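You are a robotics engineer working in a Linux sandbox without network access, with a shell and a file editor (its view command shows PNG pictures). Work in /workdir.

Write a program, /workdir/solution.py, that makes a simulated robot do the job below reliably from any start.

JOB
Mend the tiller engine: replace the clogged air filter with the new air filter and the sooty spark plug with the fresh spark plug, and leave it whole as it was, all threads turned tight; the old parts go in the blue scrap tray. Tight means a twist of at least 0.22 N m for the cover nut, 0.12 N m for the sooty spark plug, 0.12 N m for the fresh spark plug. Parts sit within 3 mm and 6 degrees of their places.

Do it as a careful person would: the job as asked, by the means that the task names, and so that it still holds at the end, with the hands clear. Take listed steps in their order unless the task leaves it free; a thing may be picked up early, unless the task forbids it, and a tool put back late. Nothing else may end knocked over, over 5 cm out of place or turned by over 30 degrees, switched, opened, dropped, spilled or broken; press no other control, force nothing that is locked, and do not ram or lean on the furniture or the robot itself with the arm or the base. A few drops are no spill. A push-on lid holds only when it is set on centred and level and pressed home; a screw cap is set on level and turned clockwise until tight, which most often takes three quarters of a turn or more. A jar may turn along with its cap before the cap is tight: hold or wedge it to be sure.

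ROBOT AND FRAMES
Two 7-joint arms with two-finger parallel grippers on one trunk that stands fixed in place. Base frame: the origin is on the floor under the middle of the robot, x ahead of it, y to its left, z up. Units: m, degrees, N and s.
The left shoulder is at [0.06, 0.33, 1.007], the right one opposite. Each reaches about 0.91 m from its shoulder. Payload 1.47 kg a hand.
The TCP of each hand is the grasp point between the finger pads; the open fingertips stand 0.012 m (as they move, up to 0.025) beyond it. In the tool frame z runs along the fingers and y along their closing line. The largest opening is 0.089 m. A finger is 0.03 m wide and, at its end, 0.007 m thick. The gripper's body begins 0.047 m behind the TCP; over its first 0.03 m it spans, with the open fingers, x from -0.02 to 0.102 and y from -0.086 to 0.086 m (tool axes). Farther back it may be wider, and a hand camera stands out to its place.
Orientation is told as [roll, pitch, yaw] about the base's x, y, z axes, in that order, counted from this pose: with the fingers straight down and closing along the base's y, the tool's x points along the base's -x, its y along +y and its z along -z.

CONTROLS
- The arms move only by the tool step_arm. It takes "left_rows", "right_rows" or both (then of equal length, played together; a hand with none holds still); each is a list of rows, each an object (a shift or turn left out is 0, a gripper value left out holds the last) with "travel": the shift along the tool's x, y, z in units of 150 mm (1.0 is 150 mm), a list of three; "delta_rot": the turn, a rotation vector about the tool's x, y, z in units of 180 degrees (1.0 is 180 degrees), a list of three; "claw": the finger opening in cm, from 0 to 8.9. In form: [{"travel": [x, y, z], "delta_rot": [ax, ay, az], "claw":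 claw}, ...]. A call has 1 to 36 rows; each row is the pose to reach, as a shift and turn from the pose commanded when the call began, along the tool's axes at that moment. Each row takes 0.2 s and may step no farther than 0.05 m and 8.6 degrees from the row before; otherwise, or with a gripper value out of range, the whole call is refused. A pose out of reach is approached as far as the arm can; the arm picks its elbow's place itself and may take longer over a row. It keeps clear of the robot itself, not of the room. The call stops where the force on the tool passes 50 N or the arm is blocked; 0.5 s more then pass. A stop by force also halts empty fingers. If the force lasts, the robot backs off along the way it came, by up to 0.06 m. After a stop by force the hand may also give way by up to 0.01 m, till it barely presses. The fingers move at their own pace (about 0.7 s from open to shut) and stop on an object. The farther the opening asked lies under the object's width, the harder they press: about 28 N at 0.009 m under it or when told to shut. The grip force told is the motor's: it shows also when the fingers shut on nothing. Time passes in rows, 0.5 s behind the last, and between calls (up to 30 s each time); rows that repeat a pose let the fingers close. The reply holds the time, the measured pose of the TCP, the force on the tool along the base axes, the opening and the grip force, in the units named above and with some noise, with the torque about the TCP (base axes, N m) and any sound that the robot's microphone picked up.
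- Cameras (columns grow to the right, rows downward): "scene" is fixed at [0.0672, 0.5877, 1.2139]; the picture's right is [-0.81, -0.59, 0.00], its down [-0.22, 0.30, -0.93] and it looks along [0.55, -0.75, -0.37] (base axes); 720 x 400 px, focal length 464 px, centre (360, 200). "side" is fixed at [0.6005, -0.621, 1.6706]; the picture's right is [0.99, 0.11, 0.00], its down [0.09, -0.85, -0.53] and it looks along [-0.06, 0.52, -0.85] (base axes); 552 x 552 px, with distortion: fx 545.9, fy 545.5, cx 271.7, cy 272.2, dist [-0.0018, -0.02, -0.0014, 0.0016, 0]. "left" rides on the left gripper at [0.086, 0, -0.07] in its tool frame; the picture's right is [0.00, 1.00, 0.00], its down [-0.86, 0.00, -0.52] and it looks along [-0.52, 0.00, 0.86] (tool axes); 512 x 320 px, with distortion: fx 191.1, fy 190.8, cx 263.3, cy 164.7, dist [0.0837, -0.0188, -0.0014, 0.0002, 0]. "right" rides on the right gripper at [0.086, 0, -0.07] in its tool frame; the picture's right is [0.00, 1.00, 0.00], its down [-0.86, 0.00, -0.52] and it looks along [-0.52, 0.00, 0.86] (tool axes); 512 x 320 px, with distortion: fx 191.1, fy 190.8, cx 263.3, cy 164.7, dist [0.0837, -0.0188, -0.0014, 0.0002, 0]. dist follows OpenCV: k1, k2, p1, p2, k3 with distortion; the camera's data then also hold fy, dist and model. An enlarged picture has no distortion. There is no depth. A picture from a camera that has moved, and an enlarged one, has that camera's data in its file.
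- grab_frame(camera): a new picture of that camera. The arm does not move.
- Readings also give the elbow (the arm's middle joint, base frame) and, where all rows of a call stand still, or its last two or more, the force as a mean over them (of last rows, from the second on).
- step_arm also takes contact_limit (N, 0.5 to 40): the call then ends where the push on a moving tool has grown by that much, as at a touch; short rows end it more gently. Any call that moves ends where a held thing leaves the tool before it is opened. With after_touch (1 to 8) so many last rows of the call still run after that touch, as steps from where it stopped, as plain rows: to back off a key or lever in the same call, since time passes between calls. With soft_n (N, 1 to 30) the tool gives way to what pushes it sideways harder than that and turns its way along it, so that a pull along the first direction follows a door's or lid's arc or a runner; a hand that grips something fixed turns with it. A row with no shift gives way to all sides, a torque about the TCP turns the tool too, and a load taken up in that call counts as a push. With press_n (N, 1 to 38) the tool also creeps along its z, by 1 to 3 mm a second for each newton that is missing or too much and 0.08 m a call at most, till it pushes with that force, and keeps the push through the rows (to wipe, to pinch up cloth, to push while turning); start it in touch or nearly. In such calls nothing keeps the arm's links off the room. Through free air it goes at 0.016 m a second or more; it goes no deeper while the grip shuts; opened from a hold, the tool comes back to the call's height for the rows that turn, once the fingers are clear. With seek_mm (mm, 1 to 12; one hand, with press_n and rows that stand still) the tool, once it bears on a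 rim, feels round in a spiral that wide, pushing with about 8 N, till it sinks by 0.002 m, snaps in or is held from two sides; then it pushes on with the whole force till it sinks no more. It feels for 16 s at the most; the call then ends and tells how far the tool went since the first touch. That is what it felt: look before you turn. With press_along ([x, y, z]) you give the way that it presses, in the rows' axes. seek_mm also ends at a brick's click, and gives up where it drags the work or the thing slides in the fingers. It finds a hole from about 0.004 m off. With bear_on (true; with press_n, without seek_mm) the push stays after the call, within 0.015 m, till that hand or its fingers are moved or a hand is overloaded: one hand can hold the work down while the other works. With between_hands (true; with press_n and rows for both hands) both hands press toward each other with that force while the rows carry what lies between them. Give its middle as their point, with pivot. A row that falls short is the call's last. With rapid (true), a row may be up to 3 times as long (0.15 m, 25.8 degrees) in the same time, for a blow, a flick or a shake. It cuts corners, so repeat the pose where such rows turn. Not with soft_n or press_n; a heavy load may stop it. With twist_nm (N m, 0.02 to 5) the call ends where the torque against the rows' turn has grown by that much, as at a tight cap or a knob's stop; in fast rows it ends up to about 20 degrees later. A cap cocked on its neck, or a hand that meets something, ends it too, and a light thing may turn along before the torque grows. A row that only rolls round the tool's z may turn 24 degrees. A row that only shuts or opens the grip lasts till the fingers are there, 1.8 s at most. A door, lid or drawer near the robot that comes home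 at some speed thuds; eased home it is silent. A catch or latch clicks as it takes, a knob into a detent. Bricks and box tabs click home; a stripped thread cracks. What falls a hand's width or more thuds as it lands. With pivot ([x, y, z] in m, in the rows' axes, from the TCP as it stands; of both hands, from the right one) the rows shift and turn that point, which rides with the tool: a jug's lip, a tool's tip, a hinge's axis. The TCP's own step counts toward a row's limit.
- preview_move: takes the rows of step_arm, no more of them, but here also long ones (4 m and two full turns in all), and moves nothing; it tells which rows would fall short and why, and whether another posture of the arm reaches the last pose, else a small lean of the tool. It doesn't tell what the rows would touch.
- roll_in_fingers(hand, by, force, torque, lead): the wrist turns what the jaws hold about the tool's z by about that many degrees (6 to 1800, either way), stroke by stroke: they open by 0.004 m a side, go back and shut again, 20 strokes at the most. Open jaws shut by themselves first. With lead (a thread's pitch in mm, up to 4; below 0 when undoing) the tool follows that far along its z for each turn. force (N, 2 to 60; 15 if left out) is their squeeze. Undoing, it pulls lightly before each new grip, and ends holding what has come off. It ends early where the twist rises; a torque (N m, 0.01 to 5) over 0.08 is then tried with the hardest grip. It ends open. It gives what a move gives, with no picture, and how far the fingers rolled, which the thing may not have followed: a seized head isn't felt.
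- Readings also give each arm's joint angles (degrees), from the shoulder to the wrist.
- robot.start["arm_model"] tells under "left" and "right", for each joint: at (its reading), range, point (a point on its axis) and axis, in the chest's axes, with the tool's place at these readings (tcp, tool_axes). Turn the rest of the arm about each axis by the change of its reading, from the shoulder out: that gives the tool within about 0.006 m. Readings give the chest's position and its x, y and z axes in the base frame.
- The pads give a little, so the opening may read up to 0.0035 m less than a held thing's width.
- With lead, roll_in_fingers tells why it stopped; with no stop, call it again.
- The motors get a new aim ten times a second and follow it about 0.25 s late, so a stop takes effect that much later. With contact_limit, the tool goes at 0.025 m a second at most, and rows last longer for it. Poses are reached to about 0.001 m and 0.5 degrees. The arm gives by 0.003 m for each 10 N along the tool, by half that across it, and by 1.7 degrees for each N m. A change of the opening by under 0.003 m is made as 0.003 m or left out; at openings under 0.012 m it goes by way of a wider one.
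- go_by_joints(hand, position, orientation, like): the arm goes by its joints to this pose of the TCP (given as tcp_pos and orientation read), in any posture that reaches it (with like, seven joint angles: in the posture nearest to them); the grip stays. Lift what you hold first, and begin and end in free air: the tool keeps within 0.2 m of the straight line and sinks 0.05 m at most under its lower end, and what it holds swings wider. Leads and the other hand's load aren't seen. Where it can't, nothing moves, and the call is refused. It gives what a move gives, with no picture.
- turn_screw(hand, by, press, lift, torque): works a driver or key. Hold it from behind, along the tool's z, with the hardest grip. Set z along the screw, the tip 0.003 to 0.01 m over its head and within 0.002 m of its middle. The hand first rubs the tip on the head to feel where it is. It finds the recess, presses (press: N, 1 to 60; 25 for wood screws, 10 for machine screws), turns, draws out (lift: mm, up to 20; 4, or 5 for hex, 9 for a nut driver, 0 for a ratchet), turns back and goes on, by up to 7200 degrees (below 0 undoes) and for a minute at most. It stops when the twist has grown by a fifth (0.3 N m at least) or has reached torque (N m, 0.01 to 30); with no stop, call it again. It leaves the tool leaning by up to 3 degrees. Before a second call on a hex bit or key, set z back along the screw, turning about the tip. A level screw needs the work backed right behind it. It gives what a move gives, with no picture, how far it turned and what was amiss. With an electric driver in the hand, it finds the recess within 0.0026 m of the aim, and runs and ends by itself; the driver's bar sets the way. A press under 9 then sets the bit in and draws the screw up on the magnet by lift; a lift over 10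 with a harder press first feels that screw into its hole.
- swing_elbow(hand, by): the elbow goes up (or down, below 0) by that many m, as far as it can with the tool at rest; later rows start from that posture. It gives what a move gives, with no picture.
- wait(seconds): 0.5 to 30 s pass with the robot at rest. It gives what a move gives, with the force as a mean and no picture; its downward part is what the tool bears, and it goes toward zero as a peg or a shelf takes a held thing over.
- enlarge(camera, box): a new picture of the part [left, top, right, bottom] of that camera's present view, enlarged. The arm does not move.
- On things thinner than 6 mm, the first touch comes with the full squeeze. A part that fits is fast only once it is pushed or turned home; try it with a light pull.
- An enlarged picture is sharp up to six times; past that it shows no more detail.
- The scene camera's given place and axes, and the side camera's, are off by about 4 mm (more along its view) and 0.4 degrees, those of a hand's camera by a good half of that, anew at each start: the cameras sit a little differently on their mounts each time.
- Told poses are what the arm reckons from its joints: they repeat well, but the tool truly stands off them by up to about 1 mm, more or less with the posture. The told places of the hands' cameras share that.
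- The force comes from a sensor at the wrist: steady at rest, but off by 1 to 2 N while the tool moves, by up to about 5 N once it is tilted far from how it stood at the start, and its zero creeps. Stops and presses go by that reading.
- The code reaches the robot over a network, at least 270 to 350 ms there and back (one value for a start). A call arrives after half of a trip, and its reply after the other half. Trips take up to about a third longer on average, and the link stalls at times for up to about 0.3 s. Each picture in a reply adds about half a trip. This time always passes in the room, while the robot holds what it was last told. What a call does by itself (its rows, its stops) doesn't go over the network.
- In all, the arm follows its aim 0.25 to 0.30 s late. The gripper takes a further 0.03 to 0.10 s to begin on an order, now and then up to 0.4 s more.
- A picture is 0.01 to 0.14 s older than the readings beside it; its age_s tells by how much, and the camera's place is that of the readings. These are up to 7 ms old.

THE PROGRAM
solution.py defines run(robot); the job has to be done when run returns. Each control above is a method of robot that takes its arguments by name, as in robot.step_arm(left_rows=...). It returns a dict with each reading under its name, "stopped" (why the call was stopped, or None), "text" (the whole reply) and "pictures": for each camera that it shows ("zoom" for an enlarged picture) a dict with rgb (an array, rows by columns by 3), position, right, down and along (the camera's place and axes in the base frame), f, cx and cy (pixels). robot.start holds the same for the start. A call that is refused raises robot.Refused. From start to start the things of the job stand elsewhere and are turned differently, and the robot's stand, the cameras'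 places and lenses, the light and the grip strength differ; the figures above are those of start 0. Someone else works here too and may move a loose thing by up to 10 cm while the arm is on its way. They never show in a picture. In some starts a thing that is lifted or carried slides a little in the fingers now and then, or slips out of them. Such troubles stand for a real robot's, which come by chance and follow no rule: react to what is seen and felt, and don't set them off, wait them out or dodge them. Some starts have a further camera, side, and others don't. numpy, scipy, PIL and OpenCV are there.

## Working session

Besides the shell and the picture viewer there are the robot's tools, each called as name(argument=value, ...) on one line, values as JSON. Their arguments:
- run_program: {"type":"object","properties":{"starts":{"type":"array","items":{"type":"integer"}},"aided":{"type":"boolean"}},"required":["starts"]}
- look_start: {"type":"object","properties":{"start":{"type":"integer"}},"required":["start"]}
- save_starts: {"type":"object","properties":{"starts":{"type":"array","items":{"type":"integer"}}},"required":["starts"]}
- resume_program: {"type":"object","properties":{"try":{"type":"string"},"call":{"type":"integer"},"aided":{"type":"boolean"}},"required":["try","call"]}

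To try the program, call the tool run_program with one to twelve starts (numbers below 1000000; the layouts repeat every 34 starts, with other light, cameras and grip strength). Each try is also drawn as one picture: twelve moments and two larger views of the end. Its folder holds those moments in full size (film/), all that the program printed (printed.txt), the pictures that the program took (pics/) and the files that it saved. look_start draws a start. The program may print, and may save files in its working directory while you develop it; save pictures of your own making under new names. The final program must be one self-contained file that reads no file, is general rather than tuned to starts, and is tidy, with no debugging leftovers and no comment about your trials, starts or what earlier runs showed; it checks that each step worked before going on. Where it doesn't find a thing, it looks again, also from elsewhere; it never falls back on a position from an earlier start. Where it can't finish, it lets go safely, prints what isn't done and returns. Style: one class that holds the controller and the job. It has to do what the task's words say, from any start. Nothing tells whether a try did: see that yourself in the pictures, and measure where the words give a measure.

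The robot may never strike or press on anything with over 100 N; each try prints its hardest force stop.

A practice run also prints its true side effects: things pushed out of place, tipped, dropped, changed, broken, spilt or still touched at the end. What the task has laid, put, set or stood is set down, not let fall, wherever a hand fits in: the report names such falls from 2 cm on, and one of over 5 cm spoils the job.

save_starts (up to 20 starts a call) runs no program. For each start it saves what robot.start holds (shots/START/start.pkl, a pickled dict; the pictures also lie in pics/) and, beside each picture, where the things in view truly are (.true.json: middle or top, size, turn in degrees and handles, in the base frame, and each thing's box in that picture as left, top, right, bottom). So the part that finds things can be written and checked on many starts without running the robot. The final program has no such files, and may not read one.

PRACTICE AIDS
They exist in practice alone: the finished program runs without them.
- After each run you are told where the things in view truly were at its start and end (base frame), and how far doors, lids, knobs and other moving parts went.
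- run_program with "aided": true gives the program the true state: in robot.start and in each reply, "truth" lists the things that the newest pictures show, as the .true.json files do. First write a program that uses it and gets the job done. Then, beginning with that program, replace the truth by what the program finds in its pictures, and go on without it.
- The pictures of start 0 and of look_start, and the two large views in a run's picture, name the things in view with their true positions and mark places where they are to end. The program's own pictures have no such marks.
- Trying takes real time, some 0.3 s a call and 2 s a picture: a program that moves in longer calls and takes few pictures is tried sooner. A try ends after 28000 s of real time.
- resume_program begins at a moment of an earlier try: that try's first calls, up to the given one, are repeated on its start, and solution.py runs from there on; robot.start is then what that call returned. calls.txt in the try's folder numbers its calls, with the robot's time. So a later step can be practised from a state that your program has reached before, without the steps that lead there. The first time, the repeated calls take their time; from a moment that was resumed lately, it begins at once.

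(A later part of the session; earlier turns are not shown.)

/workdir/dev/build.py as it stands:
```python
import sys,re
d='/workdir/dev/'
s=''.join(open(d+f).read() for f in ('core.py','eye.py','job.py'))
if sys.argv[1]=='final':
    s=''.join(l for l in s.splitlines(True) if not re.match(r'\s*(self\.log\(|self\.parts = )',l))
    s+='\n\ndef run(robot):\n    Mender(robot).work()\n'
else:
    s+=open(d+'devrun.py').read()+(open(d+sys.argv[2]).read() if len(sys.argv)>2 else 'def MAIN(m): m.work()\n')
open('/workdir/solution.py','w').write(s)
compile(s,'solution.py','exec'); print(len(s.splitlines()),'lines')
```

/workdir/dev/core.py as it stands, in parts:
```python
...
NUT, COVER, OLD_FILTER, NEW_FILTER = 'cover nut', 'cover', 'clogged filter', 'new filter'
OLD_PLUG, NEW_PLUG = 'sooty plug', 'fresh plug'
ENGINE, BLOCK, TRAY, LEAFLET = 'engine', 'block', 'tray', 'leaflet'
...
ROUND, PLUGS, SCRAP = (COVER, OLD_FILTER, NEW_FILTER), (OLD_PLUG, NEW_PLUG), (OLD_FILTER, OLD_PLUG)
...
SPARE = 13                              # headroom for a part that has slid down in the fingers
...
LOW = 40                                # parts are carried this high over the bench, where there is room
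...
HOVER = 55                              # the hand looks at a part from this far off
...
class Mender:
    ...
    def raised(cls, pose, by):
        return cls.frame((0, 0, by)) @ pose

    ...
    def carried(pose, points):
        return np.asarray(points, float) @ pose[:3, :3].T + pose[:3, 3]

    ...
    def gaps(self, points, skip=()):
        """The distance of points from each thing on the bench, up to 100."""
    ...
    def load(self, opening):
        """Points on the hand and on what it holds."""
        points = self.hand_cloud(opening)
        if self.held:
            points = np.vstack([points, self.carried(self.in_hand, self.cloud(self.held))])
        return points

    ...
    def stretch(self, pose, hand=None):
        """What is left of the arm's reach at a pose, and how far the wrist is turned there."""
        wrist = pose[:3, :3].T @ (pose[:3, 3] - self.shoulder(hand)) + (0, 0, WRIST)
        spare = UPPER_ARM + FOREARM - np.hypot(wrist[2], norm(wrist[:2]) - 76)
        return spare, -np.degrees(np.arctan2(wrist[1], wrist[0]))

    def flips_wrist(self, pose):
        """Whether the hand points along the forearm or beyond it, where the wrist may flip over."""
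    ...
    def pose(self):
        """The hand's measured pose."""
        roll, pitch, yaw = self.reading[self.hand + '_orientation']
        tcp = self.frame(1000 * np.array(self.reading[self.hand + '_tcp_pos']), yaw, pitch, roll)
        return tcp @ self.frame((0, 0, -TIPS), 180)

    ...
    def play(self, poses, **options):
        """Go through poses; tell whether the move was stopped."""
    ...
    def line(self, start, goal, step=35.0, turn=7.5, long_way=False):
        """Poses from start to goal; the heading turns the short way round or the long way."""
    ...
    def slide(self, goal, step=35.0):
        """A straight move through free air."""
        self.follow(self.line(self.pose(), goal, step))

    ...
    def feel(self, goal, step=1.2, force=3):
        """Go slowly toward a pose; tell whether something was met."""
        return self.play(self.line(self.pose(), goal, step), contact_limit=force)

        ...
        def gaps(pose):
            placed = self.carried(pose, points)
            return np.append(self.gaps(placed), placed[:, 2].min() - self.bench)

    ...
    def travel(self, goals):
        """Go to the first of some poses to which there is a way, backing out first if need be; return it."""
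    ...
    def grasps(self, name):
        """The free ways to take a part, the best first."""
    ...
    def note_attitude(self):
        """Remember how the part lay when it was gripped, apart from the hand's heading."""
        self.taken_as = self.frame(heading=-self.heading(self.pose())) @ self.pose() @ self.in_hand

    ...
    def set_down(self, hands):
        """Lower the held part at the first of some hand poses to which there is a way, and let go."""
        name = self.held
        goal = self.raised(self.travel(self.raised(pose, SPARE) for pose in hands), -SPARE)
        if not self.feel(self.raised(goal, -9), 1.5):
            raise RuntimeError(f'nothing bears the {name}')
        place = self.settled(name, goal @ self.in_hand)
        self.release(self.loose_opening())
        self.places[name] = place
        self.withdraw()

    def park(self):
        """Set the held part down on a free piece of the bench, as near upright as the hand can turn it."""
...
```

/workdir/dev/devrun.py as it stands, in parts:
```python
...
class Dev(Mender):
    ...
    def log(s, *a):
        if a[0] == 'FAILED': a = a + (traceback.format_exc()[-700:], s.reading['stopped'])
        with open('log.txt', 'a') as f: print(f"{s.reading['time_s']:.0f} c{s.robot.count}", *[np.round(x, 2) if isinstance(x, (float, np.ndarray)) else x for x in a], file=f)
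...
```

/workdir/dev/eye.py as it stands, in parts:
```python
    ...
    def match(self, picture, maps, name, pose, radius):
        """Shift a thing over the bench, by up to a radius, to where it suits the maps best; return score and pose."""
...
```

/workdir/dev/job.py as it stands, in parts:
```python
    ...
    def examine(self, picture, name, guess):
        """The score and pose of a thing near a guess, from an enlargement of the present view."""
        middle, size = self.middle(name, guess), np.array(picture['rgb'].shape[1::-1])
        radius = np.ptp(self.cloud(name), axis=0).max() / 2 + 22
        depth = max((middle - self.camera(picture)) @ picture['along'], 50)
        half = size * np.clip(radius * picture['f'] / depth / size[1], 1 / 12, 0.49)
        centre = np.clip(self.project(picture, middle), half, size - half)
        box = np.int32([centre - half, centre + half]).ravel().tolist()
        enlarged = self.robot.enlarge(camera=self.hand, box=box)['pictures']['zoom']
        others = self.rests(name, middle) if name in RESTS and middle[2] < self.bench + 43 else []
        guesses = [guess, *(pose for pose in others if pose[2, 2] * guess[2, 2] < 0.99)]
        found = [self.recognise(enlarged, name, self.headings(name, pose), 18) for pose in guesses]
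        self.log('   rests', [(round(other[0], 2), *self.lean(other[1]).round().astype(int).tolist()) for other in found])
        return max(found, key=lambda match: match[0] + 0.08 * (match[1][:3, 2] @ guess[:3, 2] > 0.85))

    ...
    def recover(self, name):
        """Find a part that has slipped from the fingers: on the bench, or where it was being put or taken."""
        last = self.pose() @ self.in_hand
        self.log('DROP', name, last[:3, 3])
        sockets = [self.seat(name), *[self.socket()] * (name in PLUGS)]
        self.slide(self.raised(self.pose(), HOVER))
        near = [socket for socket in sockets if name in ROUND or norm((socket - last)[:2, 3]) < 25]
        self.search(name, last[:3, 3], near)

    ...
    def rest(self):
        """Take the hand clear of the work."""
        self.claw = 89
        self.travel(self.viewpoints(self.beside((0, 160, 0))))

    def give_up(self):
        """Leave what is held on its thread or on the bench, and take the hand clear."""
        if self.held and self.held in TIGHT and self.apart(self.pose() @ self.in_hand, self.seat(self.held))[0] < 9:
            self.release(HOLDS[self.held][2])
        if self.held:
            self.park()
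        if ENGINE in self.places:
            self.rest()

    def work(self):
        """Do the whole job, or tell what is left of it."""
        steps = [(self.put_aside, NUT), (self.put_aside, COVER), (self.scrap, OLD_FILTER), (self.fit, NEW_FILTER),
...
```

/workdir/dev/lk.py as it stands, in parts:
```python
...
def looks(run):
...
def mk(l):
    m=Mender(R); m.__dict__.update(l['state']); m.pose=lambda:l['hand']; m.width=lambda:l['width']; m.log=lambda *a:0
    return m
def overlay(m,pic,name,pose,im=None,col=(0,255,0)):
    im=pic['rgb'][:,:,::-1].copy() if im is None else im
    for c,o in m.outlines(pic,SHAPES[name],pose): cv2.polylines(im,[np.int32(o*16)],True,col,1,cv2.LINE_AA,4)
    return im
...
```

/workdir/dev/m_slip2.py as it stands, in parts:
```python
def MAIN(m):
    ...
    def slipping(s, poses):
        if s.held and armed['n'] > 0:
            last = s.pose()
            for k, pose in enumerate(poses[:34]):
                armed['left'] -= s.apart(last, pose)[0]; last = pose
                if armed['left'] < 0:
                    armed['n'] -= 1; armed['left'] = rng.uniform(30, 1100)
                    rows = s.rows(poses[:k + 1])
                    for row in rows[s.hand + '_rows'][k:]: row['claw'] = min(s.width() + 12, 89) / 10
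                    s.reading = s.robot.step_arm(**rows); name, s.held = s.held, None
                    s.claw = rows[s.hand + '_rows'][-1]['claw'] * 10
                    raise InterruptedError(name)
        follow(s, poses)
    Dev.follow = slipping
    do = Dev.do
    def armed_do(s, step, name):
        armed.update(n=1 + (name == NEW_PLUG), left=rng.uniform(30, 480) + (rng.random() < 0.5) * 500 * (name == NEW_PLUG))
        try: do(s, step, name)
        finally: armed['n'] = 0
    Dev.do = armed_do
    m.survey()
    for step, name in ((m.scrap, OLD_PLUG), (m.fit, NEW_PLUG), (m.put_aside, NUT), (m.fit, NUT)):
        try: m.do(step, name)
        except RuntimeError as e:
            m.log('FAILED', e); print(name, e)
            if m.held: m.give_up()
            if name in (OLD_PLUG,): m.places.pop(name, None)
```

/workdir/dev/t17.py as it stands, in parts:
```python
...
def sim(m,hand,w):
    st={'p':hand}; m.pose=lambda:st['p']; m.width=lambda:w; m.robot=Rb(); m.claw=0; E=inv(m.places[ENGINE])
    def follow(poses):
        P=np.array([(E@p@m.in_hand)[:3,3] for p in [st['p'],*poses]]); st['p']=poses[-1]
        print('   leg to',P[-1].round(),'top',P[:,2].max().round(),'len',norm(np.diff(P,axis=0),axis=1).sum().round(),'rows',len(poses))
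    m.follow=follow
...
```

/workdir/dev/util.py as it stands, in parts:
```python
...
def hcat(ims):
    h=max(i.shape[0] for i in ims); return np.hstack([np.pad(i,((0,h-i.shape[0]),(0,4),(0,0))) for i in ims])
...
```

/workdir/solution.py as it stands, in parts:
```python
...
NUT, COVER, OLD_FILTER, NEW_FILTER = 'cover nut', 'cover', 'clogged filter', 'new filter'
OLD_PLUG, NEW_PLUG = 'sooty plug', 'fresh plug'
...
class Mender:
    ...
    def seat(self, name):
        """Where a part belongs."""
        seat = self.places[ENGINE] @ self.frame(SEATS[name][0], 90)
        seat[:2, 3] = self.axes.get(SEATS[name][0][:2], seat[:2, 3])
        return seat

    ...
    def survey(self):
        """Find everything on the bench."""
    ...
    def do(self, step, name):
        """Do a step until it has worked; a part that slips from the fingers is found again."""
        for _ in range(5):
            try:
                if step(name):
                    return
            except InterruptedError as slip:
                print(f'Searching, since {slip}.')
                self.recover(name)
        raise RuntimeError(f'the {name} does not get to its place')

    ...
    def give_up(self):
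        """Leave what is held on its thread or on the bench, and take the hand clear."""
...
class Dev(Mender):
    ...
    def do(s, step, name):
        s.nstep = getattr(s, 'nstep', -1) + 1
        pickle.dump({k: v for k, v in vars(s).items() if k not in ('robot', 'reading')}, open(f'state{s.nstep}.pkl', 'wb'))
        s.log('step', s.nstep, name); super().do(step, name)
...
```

```bash
cd /workdir; for s in 302 306 309; do echo == $s; grep -v "rests" runs/038_start$s/log.txt | grep -E "^[0-9]+ c|preview" | sed -E 's/ +/ /g; s/\. / /g; s/\.\]/]/g; s/^[0-9]+ //' | cut -c1-190 | tail -22; done
```

```text
== 302
c284 low new filter [130 -77 0] 50
c292 slip_on new filter 0.3
c296 see new filter 2.2 at [600 169 856] h 91 shift 0.9 err [0.7 0 ] yaw -70.0 tilt 0
c296 step 4 cover
c300 see cover 2.24 at [622 82 774] h 0 shift 1.6 err [-0.1 0.1] yaw -89.0 tilt 0
c306 shut 43.9
c308 FORCE 0 None ['heard: thud'] [] ['fit', 'slip_on', 'over_seat', 'travel', 'slipping']
c308 DROP cover [622.31 81.91 876 ]
c312 cand cover [0.66, 0.56, 0.5, 0.44]
c313 see cover 0.76 at [600 156 865] h 91 shift 12.4 err [ 207.5 -205.7] yaw -126.0 tilt 90
c314 see cover 0.3 at [574 548 778] h [133 94] shift 6.6 err [ 232.7 -598.4] yaw -126.0 tilt 90
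c315 see cover 0.16 at [566 213 776] h [ 90 176] shift 13.7 err [ 241.4 -263 ] yaw -126.0 tilt 90
c316 see cover 0.32 at [624 252 776] h [ 90 -26] shift 42.3 err [ 183.1 -302.2] yaw -126.0 tilt 90
c319 cand cover [2.01, 0.78, 0.72, 0.57]
c320 see cover 0.66 at [609 219 865] h 91 shift 51.6 err [ 198.5 -269 ] yaw -126.0 tilt 90
c321 see cover 1.81 at [807 -51 776] h [ 90 144] shift 7.4 err [-0.1 0.8] yaw -126.0 tilt 90
c325 see cover 2.12 at [807 -51 776] h [ 90 143] shift 0.4 err [-0.4 0.6] yaw -126.0 tilt 90
c329 shut 73.1
c331 FORCE 4 stopped in row 18 (left hand): the force on the tool passed its limit at 58 N (the readings are from after the stop); the commanded pose is now the measured one [] [] ['set_down
c331 FAILED the hand was stopped: stopped in row 18 (left hand): the force on the tool passed its limit at 58 N (the readings are from after the stop); the commanded pose is now the measured
c333 FORCE 2 stopped in row 2 (left hand): the force on the tool passed its limit at 65 N (the readings are from after the stop); the commanded pose is now the measured one [] [] ['set_down'
c333 END
== 306
c224 FORCE 0 None ['heard: thud'] [] ['fit', 'slip_on', 'over_seat', 'travel', 'slipping']
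c224 DROP new filter [ 473.26 -181.54 943.5 ]
c228 cand new filter [2.63, 0.53, 0.31, 0.23]
c229 see new filter 0.01 at [ 644 -162 856] h 91 shift 48.8 err [-168.3 -20.3] yaw -38.0 tilt 0
c230 see new filter 2.62 at [ 478 -181 764] h 0 shift 4.6 err [-2.1 -1.4] yaw -38.0 tilt 0
c234 see new filter 1.82 at [ 475 -181 764] h 0 shift 3.3 err [ 1.3 -1.5] yaw -38.0 tilt 0
c238 shut 54.7
c239 low new filter [-123 -32 0] 25
c248 slip_on new filter 0.2
c252 see new filter 1.62 at [ 602 -181 856] h 91 shift 2.2 err [-0.7 -1.4] yaw -43.0 tilt 0
c252 step 4 cover
c256 see cover 1.26 at [ 688 -165 773] h [180 -90] shift 3.8 err [-4.7 -2.5] yaw 154.0 tilt 171
c260 see cover 1.06 at [ 691 -167 773] h [180 -90] shift 3.9 err [-8.2 -0.9] yaw 154.0 tilt 171
c265 shut 75.2
c267 DROP cover [ 683.2 -259.74 845.38]
c271 cand cover [2.9, 1.59, 1.43, 1.11]
c272 see cover 0.7 at [ 605 -185 865] h 91 shift 6.9 err [ 79.7 -89.6] yaw -145.0 tilt 174
c273 see cover 1.96 at [ 691 -272 773] h [180 -90] shift 0.8 err [-6.2 -2.7] yaw -145.0 tilt 174
c277 see cover 1.63 at [ 684 -271 773] h [180 -90] shift 6.8 err [ 0.5 -3.6] yaw -145.0 tilt 174
c282 shut 73.6
c285 FAILED nothing bears the cover ^^^^^^^^^^^
c292 END
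== 309
c264 see new filter 2.16 at [601 -33 856] h 91 shift 0.4 err [-0.9 0.5] yaw -176.0 tilt 0
c264 step 4 cover
c268 see cover 1.69 at [702 -41 773] h [180 -90] shift 5.2 err [-1.6 3.8] yaw 13.0 tilt 180
c274 shut 72.4
c276 DROP cover [ 577.54 -249.72 900.35]
c280 cand cover [2.41, 1.76, 0.54, 0.49]
c281 see cover 0.6 at [600 -36 865] h 91 shift 3.1 err [ -75.1 -215.2] yaw -114.0 tilt 180
c282 see cover 1.67 at [ 525 -254 773] h [180 -90] shift 5.3 err [0.1 2.6] yaw -114.0 tilt 180
c283 see cover 1.46 at [ 526 -254 773] h [180 -90] shift 27.3 err [-1.1 2.8] yaw -114.0 tilt 180
c284 see cover 0.37 at [654 11 775] h [ 90 -20] shift 6.8 err [-129.5 -262.1] yaw -114.0 tilt 180
c285 see cover 0.43 at [674 19 775] h [ 90 155] shift 37.8 err [-149.1 -270 ] yaw -114.0 tilt 180
c289 see cover 2.25 at [ 525 -251 773] h [180 -90] shift 2.2 err [0 0.5] yaw -114.0 tilt 180
c292 shut 74.2
c301 see cover 1.66 at [ 480 -313 775] h [ 90 140] shift 17.9 err [ 12.5 -10.8] yaw -135.0 tilt 90
c305 see cover 1.36 at [ 493 -325 775] h [ 90 -52] shift 17.3 err [0.1 1.3] yaw -135.0 tilt 90
c309 see cover 1.59 at [ 481 -314 775] h [ 90 140] shift 16.3 err [ 11.8 -10.1] yaw -135.0 tilt 90
c313 see cover 1.4 at [ 494 -323 775] h [ 90 -39] shift 15.9 err [-1.2 -1 ] yaw -135.0 tilt 90
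c317 see cover 1.78 at [ 481 -311 775] h [ 90 131] shift 18.3 err [ 12.4 -13.4] yaw -135.0 tilt 90
c321 see cover 1.44 at [ 495 -323 775] h [ 90 -38] shift 19.5 err [-2.4 -0.6] yaw -135.0 tilt 90
c325 see cover 1.53 at [ 491 -322 775] h [ 90 -49] shift 5.0 err [ 2.5 -1.6] yaw -135.0 tilt 90
c325 FAILED the cover is never where it was seen ne 1534, in armed_do
c327 END
```

```bash
cd /workdir; for s in 303 308 301; do echo == $s; grep -v "rests" runs/038_start$s/log.txt | grep -E "^[0-9]+ c|preview" | sed -E 's/ +/ /g; s/\. / /g; s/\.\]/]/g; s/^[0-9]+ //' | cut -c1-190 > /tmp/l$s; done; tail -12 /tmp/l303; echo; grep -n -A9 DROP /tmp/l308; echo; tail -32 /tmp/l301; echo; grep DROP runs/038_*/log.txt | sed -E 's/runs.038_start//; s/.log.txt:[0-9]+//; s/\.[0-9]*//g; s/ +/ /g' | tr '\n' ';'
```

```text
== 303
== 308
== 301
c520 level [ -65 35 21 124 79 70 -156] [0.1651, -0.5121, 1.2182]
c523 block 0 0.0 10.15
c527 back [-28 13 13 116 -3 52 -58] [0.1679, -0.3738, 1.2811]
c531 see fresh plug 0.47 at [ 550 -469 787] h 135 shift 1.2 err [-1.2 -0.9] yaw 134.0 tilt 0
c537 shut 20.9
c538 low fresh plug [-112 -70 0] 75
c540 low fresh plug [-130 46 0] 25
c541 FORCE 1 stopped in row 12 (right hand): the held thing left the tool; the commanded pose is now the measured one [] [] ['over_seat', 'carry_low', 'slipping', 'follow', 'play']
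c541 DROP fresh plug [ 468.94 -287.19 780 ]
c542 FORCE 1 stopped in row 1 (right hand): the held thing left the tool; the commanded pose is now the measured one [] [] ['recover', 'slide', 'slipping', 'follow', 'play']
c542 FAILED the hand was stopped: stopped in row 1 (right hand): the held thing left the tool; the commanded pose is now the measured one on.py", line 1410, in do
c544 END

32:c148 DROP cover nut [ 608.88 -163.65 939.03]
33-c152 cand cover nut [0.27, 0.22, 0.21, 0.2]
34-c155 cand cover nut [0.24, 0.22, 0.2, 0.18]
35-c158 cand cover nut [0.24, 0.23, 0.22, 0.22]
36-c161 cand cover nut [0.37, 0.22, 0.21, 0.17]
37-c164 cand cover nut [0.27, 0.19, 0.17, 0.15]
38-c167 cand cover nut [0.5, 0.22, 0.19, 0.18]
39-c168 see cover nut 0.57 at [ 477 -219 747] h [122 120] shift 6.4 err [122.7 86.9] yaw -11.0 tilt 0
40-c171 cand cover nut [0.33, 0.23, 0.19, 0.18]
41-c174 cand cover nut [0.36, 0.2, 0.19, 0.18]

c724 cand fresh plug [0.53, 0.44, 0.42, 0.41]
c725 see fresh plug 0.38 at [695 38 772] h 62 shift 7.5 err [-562.6 61.5] yaw 70.0 tilt 98
c726 see fresh plug 0.01 at [495 319 749] h [ 98 -87] shift 22.8 err [-363.3 -219.7] yaw 70.0 tilt 98
c727 see fresh plug 0.2 at [535 181 772] h 39 shift 1.7 err [-403 -81.9] yaw 70.0 tilt 98
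c728 see fresh plug 0.04 at [497 248 772] h 63 shift 22.7 err [-364.8 -149.3] yaw 70.0 tilt 98
c731 cand fresh plug [0.44, 0.43, 0.4, 0.39]
c732 see fresh plug 0.14 at [556 329 749] h [98 90] shift 43.9 err [-423.5 -230.4] yaw 70.0 tilt 98
c733 see fresh plug -0.0 at [496 234 772] h 99 shift 30.3 err [-364.3 -135.3] yaw 70.0 tilt 98
c734 see fresh plug -0.03 at [496 286 749] h [ 98 -91] shift 29.3 err [-364 -187.2] yaw 70.0 tilt 98
c735 see fresh plug 0.01 at [497 236 772] h 58 shift 3.2 err [-364.7 -137.4] yaw 70.0 tilt 98
c738 cand fresh plug [0.54, 0.45, 0.41, 0.39]
c739 see fresh plug 0.49 at [655 39 749] h [98 1] shift 23.5 err [-522.6 60 ] yaw 70.0 tilt 98
c740 see fresh plug 0.12 at [686 345 749] h [98 92] shift 16.2 err [-554.4 -245.6] yaw 70.0 tilt 98
c741 see fresh plug 0.23 at [539 308 749] h [98 92] shift 18.3 err [-406.9 -209.5] yaw 70.0 tilt 98
c742 see fresh plug 0.11 at [ 881 -128 772] h 41 shift 32.0 err [-748.9 226.7] yaw 70.0 tilt 98
c745 cand fresh plug [0.32, 0.31, 0.31, 0.28]
c746 see fresh plug 0.3 at [632 237 772] h 53 shift 18.6 err [-500.5 -138.5] yaw 70.0 tilt 98
c747 see fresh plug 0.11 at [551 348 772] h 58 shift 39.2 err [-418.6 -248.7] yaw 70.0 tilt 98
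c748 see fresh plug 0.07 at [ 692 -398 749] h [ 98 -54] shift 31.3 err [-560.5 496.6] yaw 70.0 tilt 98
c751 cand fresh plug [0.43, 0.42, 0.41, 0.37]
c752 see fresh plug 0.5 at [926 233 749] h [98 15] shift 1.7 err [-794.1 -134.3] yaw 70.0 tilt 98
c753 see fresh plug 0.4 at [415 337 749] h [ 98 -94] shift 1.6 err [-282.8 -237.8] yaw 70.0 tilt 98
c754 see fresh plug 0.52 at [832 203 749] h [ 98 -159] shift 14.1 err [-700.4 -104.5] yaw 70.0 tilt 98
c755 see fresh plug 0.53 at [831 203 749] h [ 98 -160] shift 14.4 err [-699.1 -104 ] yaw 70.0 tilt 98
c758 cand fresh plug [0.77, 0.65, 0.64, 0.57]
c759 see fresh plug 0.65 at [859 207 749] h [ 98 -171] shift 11.0 err [-727.3 -108.5] yaw 70.0 tilt 98
c760 see fresh plug 0.63 at [928 231 749] h [ 98 -163] shift 3.7 err [-796.3 -131.6] yaw 70.0 tilt 98
c761 see fresh plug 0.6 at [868 209 749] h [ 98 -171] shift 32.6 err [-735.5 -109.8] yaw 70.0 tilt 98
c762 see fresh plug 0.64 at [928 231 749] h [ 98 -161] shift 16.0 err [-796.2 -131.8] yaw 70.0 tilt 98
c766 see block 1.85 at [ 549 -170 752] h 0 shift 0.7
c766 FAILED no way to take the fresh plug e "solution.py", line 1534, in armed_do
c768 END

300 c140 DROP cover nut [ 642 -106 937];300 c156 DROP cover [599 -31 884 ];300 c194 DROP clogged filter [ 635 -164 778];300 c237 DROP new filter [478 -64 910 ];301 c129 DROP cover nut [ 656 -130 906];301 c144 DROP cover [ 600 -134 845 ];301 c164 DROP clogged filter [599 -99 944 ];301 c207 DROP new filter [ 490 -168 778 ];301 c275 DROP cover [ 627 -272 778 ];301 c359 DROP cover nut [ 583 -286 829 ];301 c382 DROP cover nut [ 656 -136 829 ];301 c559 DROP sooty plug [555 128 902];301 c625 DROP fresh plug [521 43 909 ];301 c678 DROP fresh plug [569 70 909 ];302 c165 DROP cover nut [528 -37 829 ];302 c182 DROP cover [623 81 804 ];302 c200 DROP clogged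 filter [709 99 877 ];302 c241 DROP new filter [728 93 829 ];302 c308 DROP cover [622 81 876 ];303 c147 DROP cover nut [ 627 -442 778 ];303 c161 DROP cover [ 599 -331 874 ];303 c196 DROP clogged filter [ 644 -376 943 ];303 c261 DROP cover [ 563 -551 778 ];303 c299 DROP cover nut [ 628 -441 943 ];303 c467 DROP sooty plug [626 -17 906 ];303 c496 DROP fresh plug [ 519 -497 851];303 c541 DROP fresh plug [ 468 -287 780 ];304 c126 DROP cover nut [598 -61 939];304 c144 DROP cover [ 599 -135 943 ];305 c140 DROP cover nut [ 628 -261 804];305 c154 DROP cover [ 600 -131 918 ];305 c187 DROP clogged filter [ 600 -132 885 ];305 c232 DROP new filter [ 697 -230 909 ];306 c143 DROP cover nut [ 656 -280 939];306 c163 DROP cover [ 712 -303 779 ];306 c182 DROP clogged filter [ 730 -255 845 ];306 c224 DROP new filter [ 473 -181 943 ];306 c267 DROP cover [ 683 -259 845];307 c154 DROP cover nut [ 623 -206 777];307 c173 DROP cover [723 -81 806];307 c192 DROP clogged filter [ 583 -138 943 ];307 c305 DROP cover [ 589 -343 802];307 c341 DROP cover nut [598 -82 918];307 c560 DROP sooty plug [599 62 903];307 c688 DROP fresh plug [ 513 -181 829 ];308 c148 DROP cover nut [ 608 -163 939];309 c137 DROP cover nut [ 657 -131 779];309 c155 DROP cover [ 600 -121 779 ];309 c177 DROP clogged filter [ 599 -135 844 ];309 c238 DROP new filter [ 673 -263 755];309 c276 DROP cover [ 577 -249 900];
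```

```bash
cd /workdir; ls runs/038_start302/film runs/038_start302/pics | tr '\n' ' ' | cut -c1-700; echo; sed -n 325,334p runs/038_start302/calls.txt; cat dev/lk.py
```

```text
runs/038_start302/film: 00_0s.png 01_31s.png 02_59s.png 03_92s.png 04_118s.png 05_148s.png 06_185s.png 07_231s.png 08_292s.png 09_384s.png 10_474s.png 11_572s.png  runs/038_start302/pics: 000_left.json 000_left.png 000_right.json 000_right.png 000_scene.json 000_scene.png 000_side.json 000_side.png 008_left.json 008_left.png 009_left.json 009_left.png 010_zoom.json 010_zoom.png 012_zoom.json 012_zoom.png 013_zoom.json 013_zoom.png 014_zoom.json 014_zoom.png 015_left.json 015_left.png 016_zoom.json 016_zoom.png 020_left.json 020_left.png 021_zoom.json 021_zoom.png 025_left.json 025_left.png 026_zoom.json 026_zoom.png 041_left.json 041_left.png 042_zoom.json 042_zoom.png 044_left.json 044_left

325 554.4 s enlarge
326 558.0 s step_arm
327 559.0 s step_arm
328 561.6 s step_arm
329 563.5 s step_arm
330 564.7 s preview_move
331 569.3 s step_arm
332 570.8 s preview_move
333 572.1 s step_arm
import sys,json,time,pickle,glob,os; sys.path.insert(0,'/workdir/dev')
from util import *
exec(''.join(open('/workdir/dev/'+f).read() for f in ('core.py','eye.py','job.py')))
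cv2.setNumThreads(1)
SHAPES['x']=[('box',None,(0,0,0),(1,1,1))]
class R: start=None
def looks(run):
    d=glob.glob(f'/workdir/runs/{run}')[0]; L=pickle.load(open(d+'/looks.pkl','rb')); zs={}
    for f in sorted(glob.glob(d+'/pics/*_zoom.json')):
        j=json.load(open(f)); zs.setdefault((tuple(np.round(j['position'],4)),round(j['f']),round(j['cx']),round(j['cy']),tuple(np.round(j['along'],3))),[]).append(f[:-5])
    for l in L:
        j=l['zoom']; fs=zs.get((tuple(np.round(j['position'],4)),round(j['f']),round(j['cx']),round(j['cy']),tuple(np.round(j['along'],3))))
        l['file']=fs and (fs.pop(0) if len(fs)>1 else fs[0]); l['run']=os.path.basename(d)
        if fs is not None:
            n=int(os.path.basename(l['file'])[:3]); l['full']=max(g for g in glob.glob(f'{d}/pics/*_{l["state"]["hand"]}.png') if int(os.path.basename(g)[:3])<n)[:-4]
    return L
def mk(l):
    m=Mender(R); m.__dict__.update(l['state']); m.pose=lambda:l['hand']; m.width=lambda:l['width']; m.log=lambda *a:0
    return m
def overlay(m,pic,name,pose,im=None,col=(0,255,0)):
    im=pic['rgb'][:,:,::-1].copy() if im is None else im
    for c,o in m.outlines(pic,SHAPES[name],pose): cv2.polylines(im,[np.int32(o*16)],True,col,1,cv2.LINE_AA,4)
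    return im
if __name__=='__main__':
    ims=[]
    for a in sys.argv[1:]:
        run,c=a.split(':')
        for c in c.split(','):
            l=[l for l in looks(run) if l['call']==int(c)][0]; m=mk(l); pic=load(l['file'])
            ims.append(cv2.resize(overlay(m,pic,l['name'],l['pose']),(340,212),interpolation=cv2.INTER_AREA))
    cv2.imwrite('/workdir/dev/m1.png',vcat([hcat(ims[i:i+3]) for i in range(0,len(ims),3)]))
```

View /workdir/runs/038_start302/film.png

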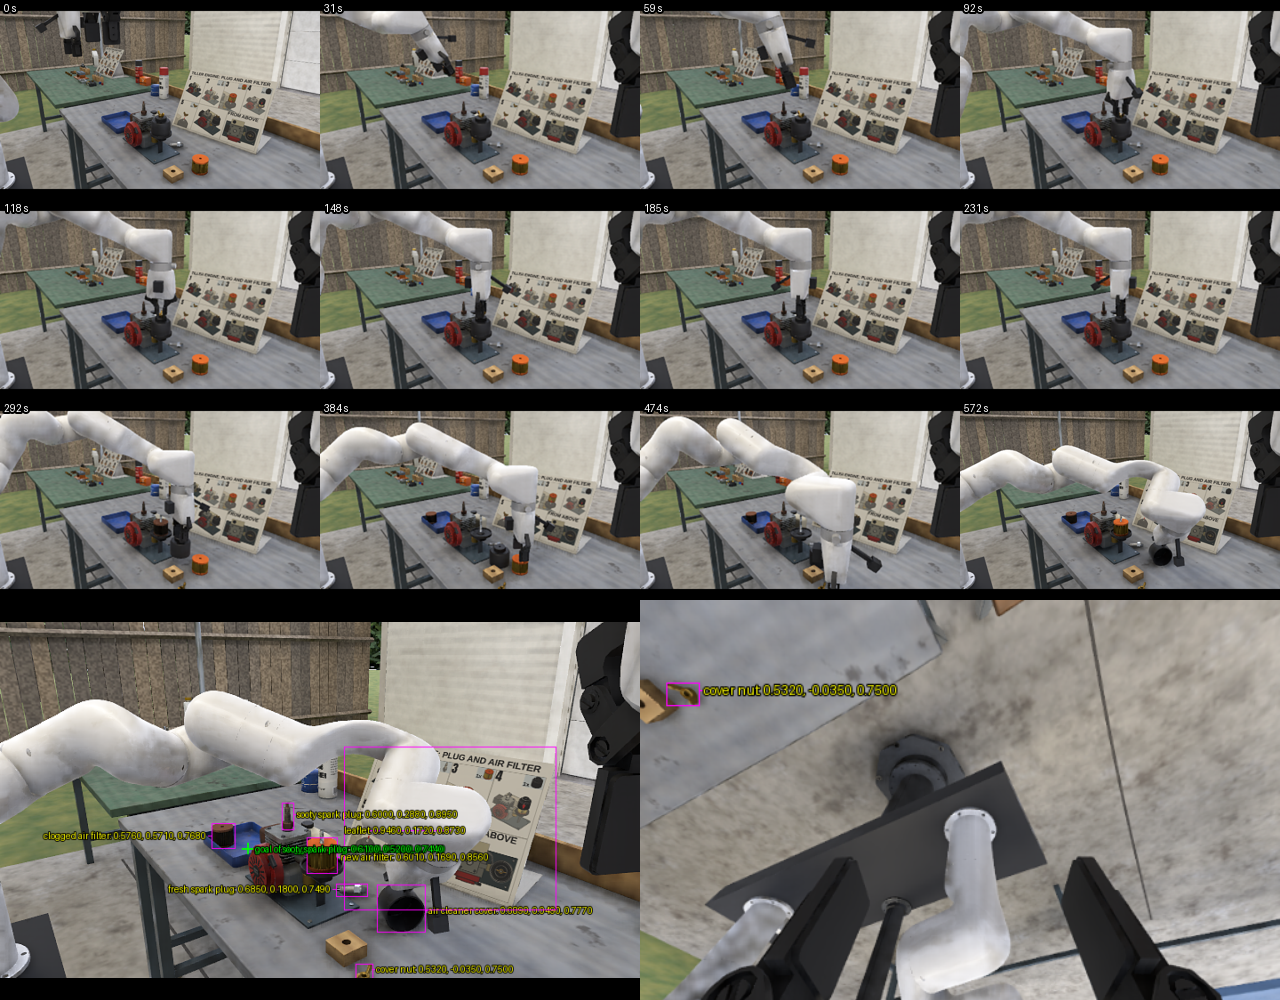

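```bash
cd /workdir/dev; cat > /tmp/o.py <<'E'
import sys; sys.path.insert(0,'/workdir/dev')
from t17 import *
np.set_printoptions(suppress=True,linewidth=160)
l=[l for l in looks('038_start302') if l['call']==325][0]; m=mk(l); m.reading={'chest position':[0,0,1.007]}
m.places[COVER]=l['pose']
g,o=next(m.grasps(COVER)); 
def d(p): return np.r_[p[:3,3],Rotation.from_matrix(p[:3,:3]).as_euler('ZYX',degrees=True),m.stretch(p),m.flips_wrist(p)].round()
print('hover',d(l['hand'])); print('grasp',d(g),o)
m.held=COVER; m.in_hand=inv(g)@m.places.pop(COVER); sim(m,g,73); m.note_attitude()
def follow(poses):
    pts=m.load(73)
    for i,p in enumerate(poses): 
        q=m.carried(p,pts); print(i+1,d(p),(q[:,2].min()-m.bench).round(),m.gaps(q).round())
    raise SystemExit
m.follow=follow; print(list(m.places))
m.park()
E
python /tmp/o.py; python lk.py 038_start309:301,305,309,313,317,325
cat > m_x.py <<'E'
def MAIN(m):
    r=m.robot.start
    print({k:v for k,v in r.items() if k.startswith('left') or k in('stopped',)})
    m.robot.grab_frame(camera='scene'); m.robot.grab_frame(camera='side')
E
python build.py dev m_x.py
```

```text
hover [790. -40. 807. -36. -46.  -0.  74. -17.   0.]
grasp [822. -61. 768. -37. -46.   0.  30. -19.   0.] 88
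['engine', 'sooty plug', 'leaflet', 'tray', 'block', 'fresh plug', 'cover nut', 'clogged filter', 'new filter']
1 [822. -61. 794. -37. -46.   0.  34. -18.   0.] 26.0 [ 88. 100.  55. 100. 100. 100. 100. 100.  90.]
2 [812. -55. 794. -42. -40.   0.  31. -24.   0.] 24.0 [100. 100.  61. 100. 100. 100. 100. 100. 100.]
3 [803. -48. 794. -47. -35.  -0.  23. -28.   0.] 23.0 [100. 100.  67. 100. 100. 100. 100. 100. 100.]
4 [794. -41. 794. -52. -29.  -0.  13. -32.   0.] 22.0 [100. 100.  74. 100. 100. 100. 100. 100. 100.]
5 [782. -33. 794. -56. -23.  -0.   5. -36.   0.] 22.0 [100. 100.  83. 100. 100. 100. 100. 100. 100.]
6 [761. -21. 794. -61. -18.   0.   5. -39.   0.] 22.0 [100. 100.  96. 100. 100. 100. 100. 100. 100.]
7 [742.  -9. 794. -66. -12.   0.   5. -43.   0.] 22.0 [100. 100. 100. 100. 100. 100. 100. 100. 100.]
8 [723.   3. 794. -71.  -7.  -0.   5. -47.   0.] 22.0 [100. 100. 100. 100. 100. 100. 100. 100. 100.]
9 [707.  13. 794. -76.  -1.   0.   5. -50.   0.] 23.0 [ 97. 100. 100. 100.  92. 100. 100. 100. 100.]
10 [693.  21. 794. -81.   5.   0.   5. -54.   0.] 24.0 [ 89. 100. 100. 100.  80.  98. 100. 100.  97.]
11 [682.  29. 794. -86.  10.  -0.   5. -58.   0.] 25.0 [ 79. 100. 100. 100.  71.  95. 100. 100.  93.]
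12 [675.  34. 794. -91.  16.   0.   5. -62.   0.] 27.0 [ 71. 100. 100. 100.  63.  94. 100. 100.  86.]
13 [671.  38. 794. -96.  22.   0.   5. -65.   0.] 29.0 [ 67. 100. 100. 100.  59.  93. 100. 100.  82.]
14 [ 671.   41.  794. -101.   27.    0.    5.  -69.    0.] 31.0 [ 67. 100. 100. 100.  58.  91. 100. 100.  81.]
15 [ 674.   41.  794. -106.   33.    0.    5.  -73.    0.] 33.0 [ 69. 100. 100. 100.  60.  89. 100. 100.  84.]
16 [ 681.   40.  794. -111.   38.    0.    5.  -76.    0.] 35.0 [ 70. 100. 100. 100.  65.  87.  90. 100.  89.]
17 [ 674.   46.  794. -115.   44.    0.   23.  -78.    0.] 38.0 [ 64. 100. 100. 100.  59.  82.  65. 100.  80.]
18 [ 674.   46.  769. -115.   44.    0.   22.  -77.    0.] 13.0 [ 55. 100. 100. 100.  43.  79.  59. 100.  88.]
1515 lines
```

View /workdir/dev/m1.png

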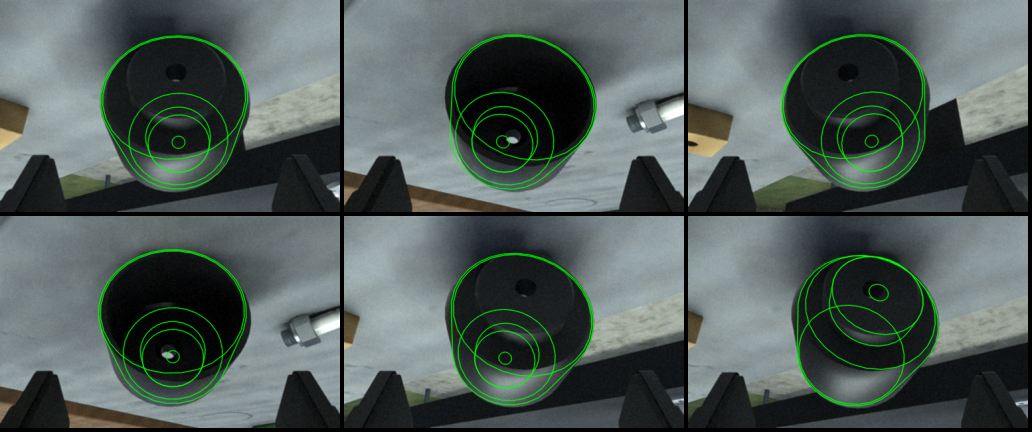

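resume_program(try="038_start302", call=331, aided=true)

```text
start 302: the program ran to its end; ended at 570 s after 2 calls; force stops 1, the hardest at 58 N; side effects: te cover is still touched; picture: runs/039_start302/film.png
truly, at the start (base frame, m): new air filter middle [0.648, 0.004, 0.764], turned 80.0 degrees; air cleaner cover middle [0.6, 0.168, 0.865], turned -90.0 degrees; fresh spark plug middle [0.685, 0.18, 0.749], turned -142.0 degrees; cover nut middle [0.6, 0.168, 0.909], turned -90.0 degrees; sooty spark plug middle [0.6, 0.288, 0.895], turned -90.0 degrees; blue scrap tray top [0.61, 0.52, 0.744], turned -90.0 degrees
truly, at the end (base frame, m): new air filter middle [0.601, 0.169, 0.856], turned -70.0 degrees; air cleaner cover middle [0.686, 0.05, 0.777], turned 155.0 degrees; fresh spark plug middle [0.685, 0.18, 0.749], turned -142.0 degrees; cover nut middle [0.532, -0.035, 0.75], turned 12.0 degrees; clogged air filter middle [0.576, 0.571, 0.768], turned -60.0 degrees; sooty spark plug middle [0.6, 0.288, 0.895], turned -90.0 degrees; blue scrap tray top [0.61, 0.52, 0.744], turned -90.0 degrees; leaflet middle [0.946, 0.172, 0.873], turned -78.0 degrees
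{'stopped': 'stopped in row 18 (left hand): the force on the tool passed its limit at 58 N (the readings are from after the stop); the commanded pose is now the measured one', 'left_tcp_pos': [0.6744, 0.0247, 0.8387], 'left_orientation': [-2.4, -44.7, 66.5], 'left_wrist_force': [1.2, 0.6, 4.2], 'left_moment': [-0.13, 0.08, 0.06], 'left_width': 0.0241, 'left_grasp_force': 2.8, 'left_joint angles': [31.4, 66.0, 22.5, 45.9, -62.7, 90.7, -59.4], 'left_elbow': [0.2948, 0.1628, 1.082], "left joints allow a turn about the tool's z of": [110.0, -240.0]}
```

```bash
cd /workdir/dev; python - <<'E'
s=open('core.py').read()
old="""        goal = self.raised(self.travel(self.raised(pose, SPARE) for pose in hands), -SPARE)
        if not self.feel(self.raised(goal, -9), 1.5):
"""
new="""        goal = self.raised(self.travel(self.raised(pose, LOW) for pose in hands), -LOW)
        if not (self.feel(self.raised(goal, SPARE), 4, 4) or self.feel(self.raised(goal, -LOW), 1.5)):
"""
assert old in s; s=s.replace(old,new)
open('core.py','w').write(s)
s=open('job.py').read()
old="""        self.log('   rests',"""
new="""        if name == COVER and abs(guess[:2, 2] @ picture['along'][:2]) > 0.4:    # end on, its ends look alike
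            found = [match for match in found if match[1][:2, 2] @ guess[:2, 2] > -0.5]
        self.log('   rests',"""
assert old in s; s=s.replace(old,new)
old="""        self.slide(self.raised(self.pose(), HOVER))
        near = [socket for socket in sockets if name in ROUND or norm((socket - last)[:2, 3]) < 25]
"""
new="""        self.play(self.line(self.pose(), self.raised(self.pose(), HOVER)))
        near = [socket for socket in sockets if name not in PLUGS or norm((socket - last)[:2, 3]) < 60]
"""
assert old in s; s=s.replace(old,new)
old="""        if self.held:
            self.park()
        if ENGINE in self.places:
            self.rest()
"""
new="""        try:
            if self.held:
                self.park()
        finally:
            if ENGINE in self.places and not self.held:
                self.rest()
"""
assert old in s; s=s.replace(old,new)
open('job.py','w').write(s)
E
cd ..; grep -B1 -A12 "DROP sooty" runs/038_start301/log.txt | grep -v rests | sed -E 's/ +/ /g' | cut -c1-150 | head -14; cd dev; python - <<'E'
from lk import *
L=looks('038_start301'); l=[l for l in L if l['name']==OLD_PLUG and l['call']>559 and l['score']>0.9][0]
m=mk(l); pic=load(l['full']); cv2.imwrite('m1.png',hcat([cv2.resize(overlay(m,pic,OLD_PLUG,l['pose']),(512,320)),cv2.resize(overlay(m,load(l['file']),OLD_PLUG,l['pose']),(512,320))]))
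print((inv(m.places[ENGINE])@l['pose']).round(2))
E
```

```text
1007 c559 FORCE 1 None ['heard: thud'] [] ['do', 'scrap', 'lay_in_tray', 'travel', 'slipping']
1007 c559 DROP sooty plug [555.75 128.93 902.77]
1012 c563 cand sooty plug [1.04, 0.67, 0.64, 0.53]
1012 c564 see sooty plug 1.46 at [595. 186. 749.] h [ 98. -14.] shift 4.7 err [1.7 1.1] yaw 77.0 tilt 98
1012 c565 see sooty plug 1.45 at [595. 186. 749.] h [ 98. -14.] shift 26.0 err [1.8 1. ] yaw 77.0 tilt 98
1012 c566 see sooty plug 0.92 at [572. 192. 749.] h [ 98. 163.] shift 22.2 err [25.5 -5.3] yaw 77.0 tilt 98
1012 c567 see sooty plug 1.17 at [595. 186. 749.] h [ 98. -11.] shift 32.1 err [1.6 0.8] yaw 77.0 tilt 98
1012 c567 FAILED no way to take the sooty plug "solution.py", line 1534, in armed_do
 try: do(s, step, name)
 ~~^^^^^^^^^^^^^^^
[[ 2.4000e-01  1.4000e-01  9.6000e-01 -3.5790e+01]
 [ 9.7000e-01 -3.0000e-02 -2.3000e-01  2.2532e+02]
 [ 0.0000e+00  9.9000e-01 -1.4000e-01  1.4060e+01]
 [ 0.0000e+00  0.0000e+00  0.0000e+00  1.0000e+00]]
```

View /workdir/dev/m1.png

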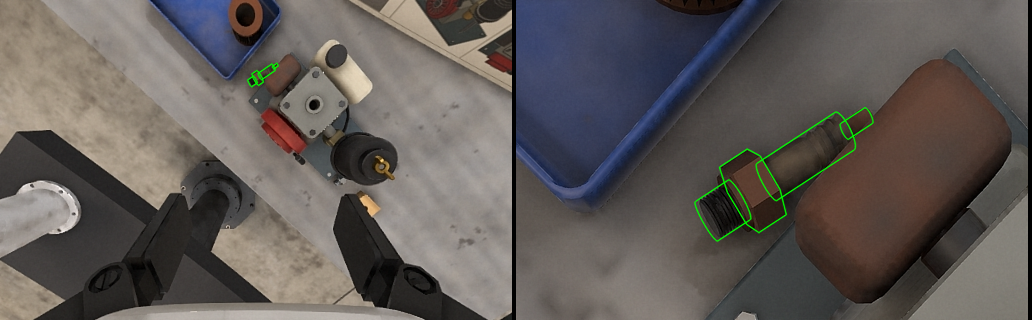

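```bash
cd /workdir/dev; python - <<'E'
s=open('m_slip2.py').read()
s=s[:s.index("    m.survey()")]
s=s.replace("armed.update(n=1 + (name == NEW_PLUG), left=rng.uniform(30, 480) + (rng.random() < 0.5) * 500 * (name == NEW_PLUG))","armed.update(n=int(name != OLD_PLUG), left=rng.uniform(60, 330) + (rng.random() < 0.6) * 650 * (name == NEW_PLUG))")
s+='''    m.survey()
    lost = set()
    for step, name in ((m.put_aside, NUT), (m.put_aside, COVER), (m.fit, COVER), (m.put_aside, COVER), (m.fit, COVER), (m.fit, NUT), (m.scrap, OLD_PLUG), (m.fit, NEW_PLUG)):
        if name in lost or (name == COVER and NUT in lost) or (name == NUT and COVER in lost): continue
        keep = m.places.get(NEW_FILTER)
        if name == COVER and name not in m.places: continue
        try: m.do(step, name)
        except RuntimeError as e:
            m.log('FAILED', e); print(name, e); lost.add(name)
            m.give_up()
        if keep is not None: m.places[NEW_FILTER] = keep
        if step == m.put_aside and name == COVER: m.places[OLD_FILTER] = m.seat(OLD_FILTER)
        if step == m.fit and name == COVER: m.places.pop(OLD_FILTER, None)
'''
open('m_slip3.py','w').write(s)
E
sed -i "s/raise InterruptedError(name)/raise InterruptedError('x')/" m_slip3.py; python build.py dev m_slip3.py; sed -i "s/print(f'Searching, since {slip}.')/pass/" ../solution.py
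```

```text
1553 lines
```

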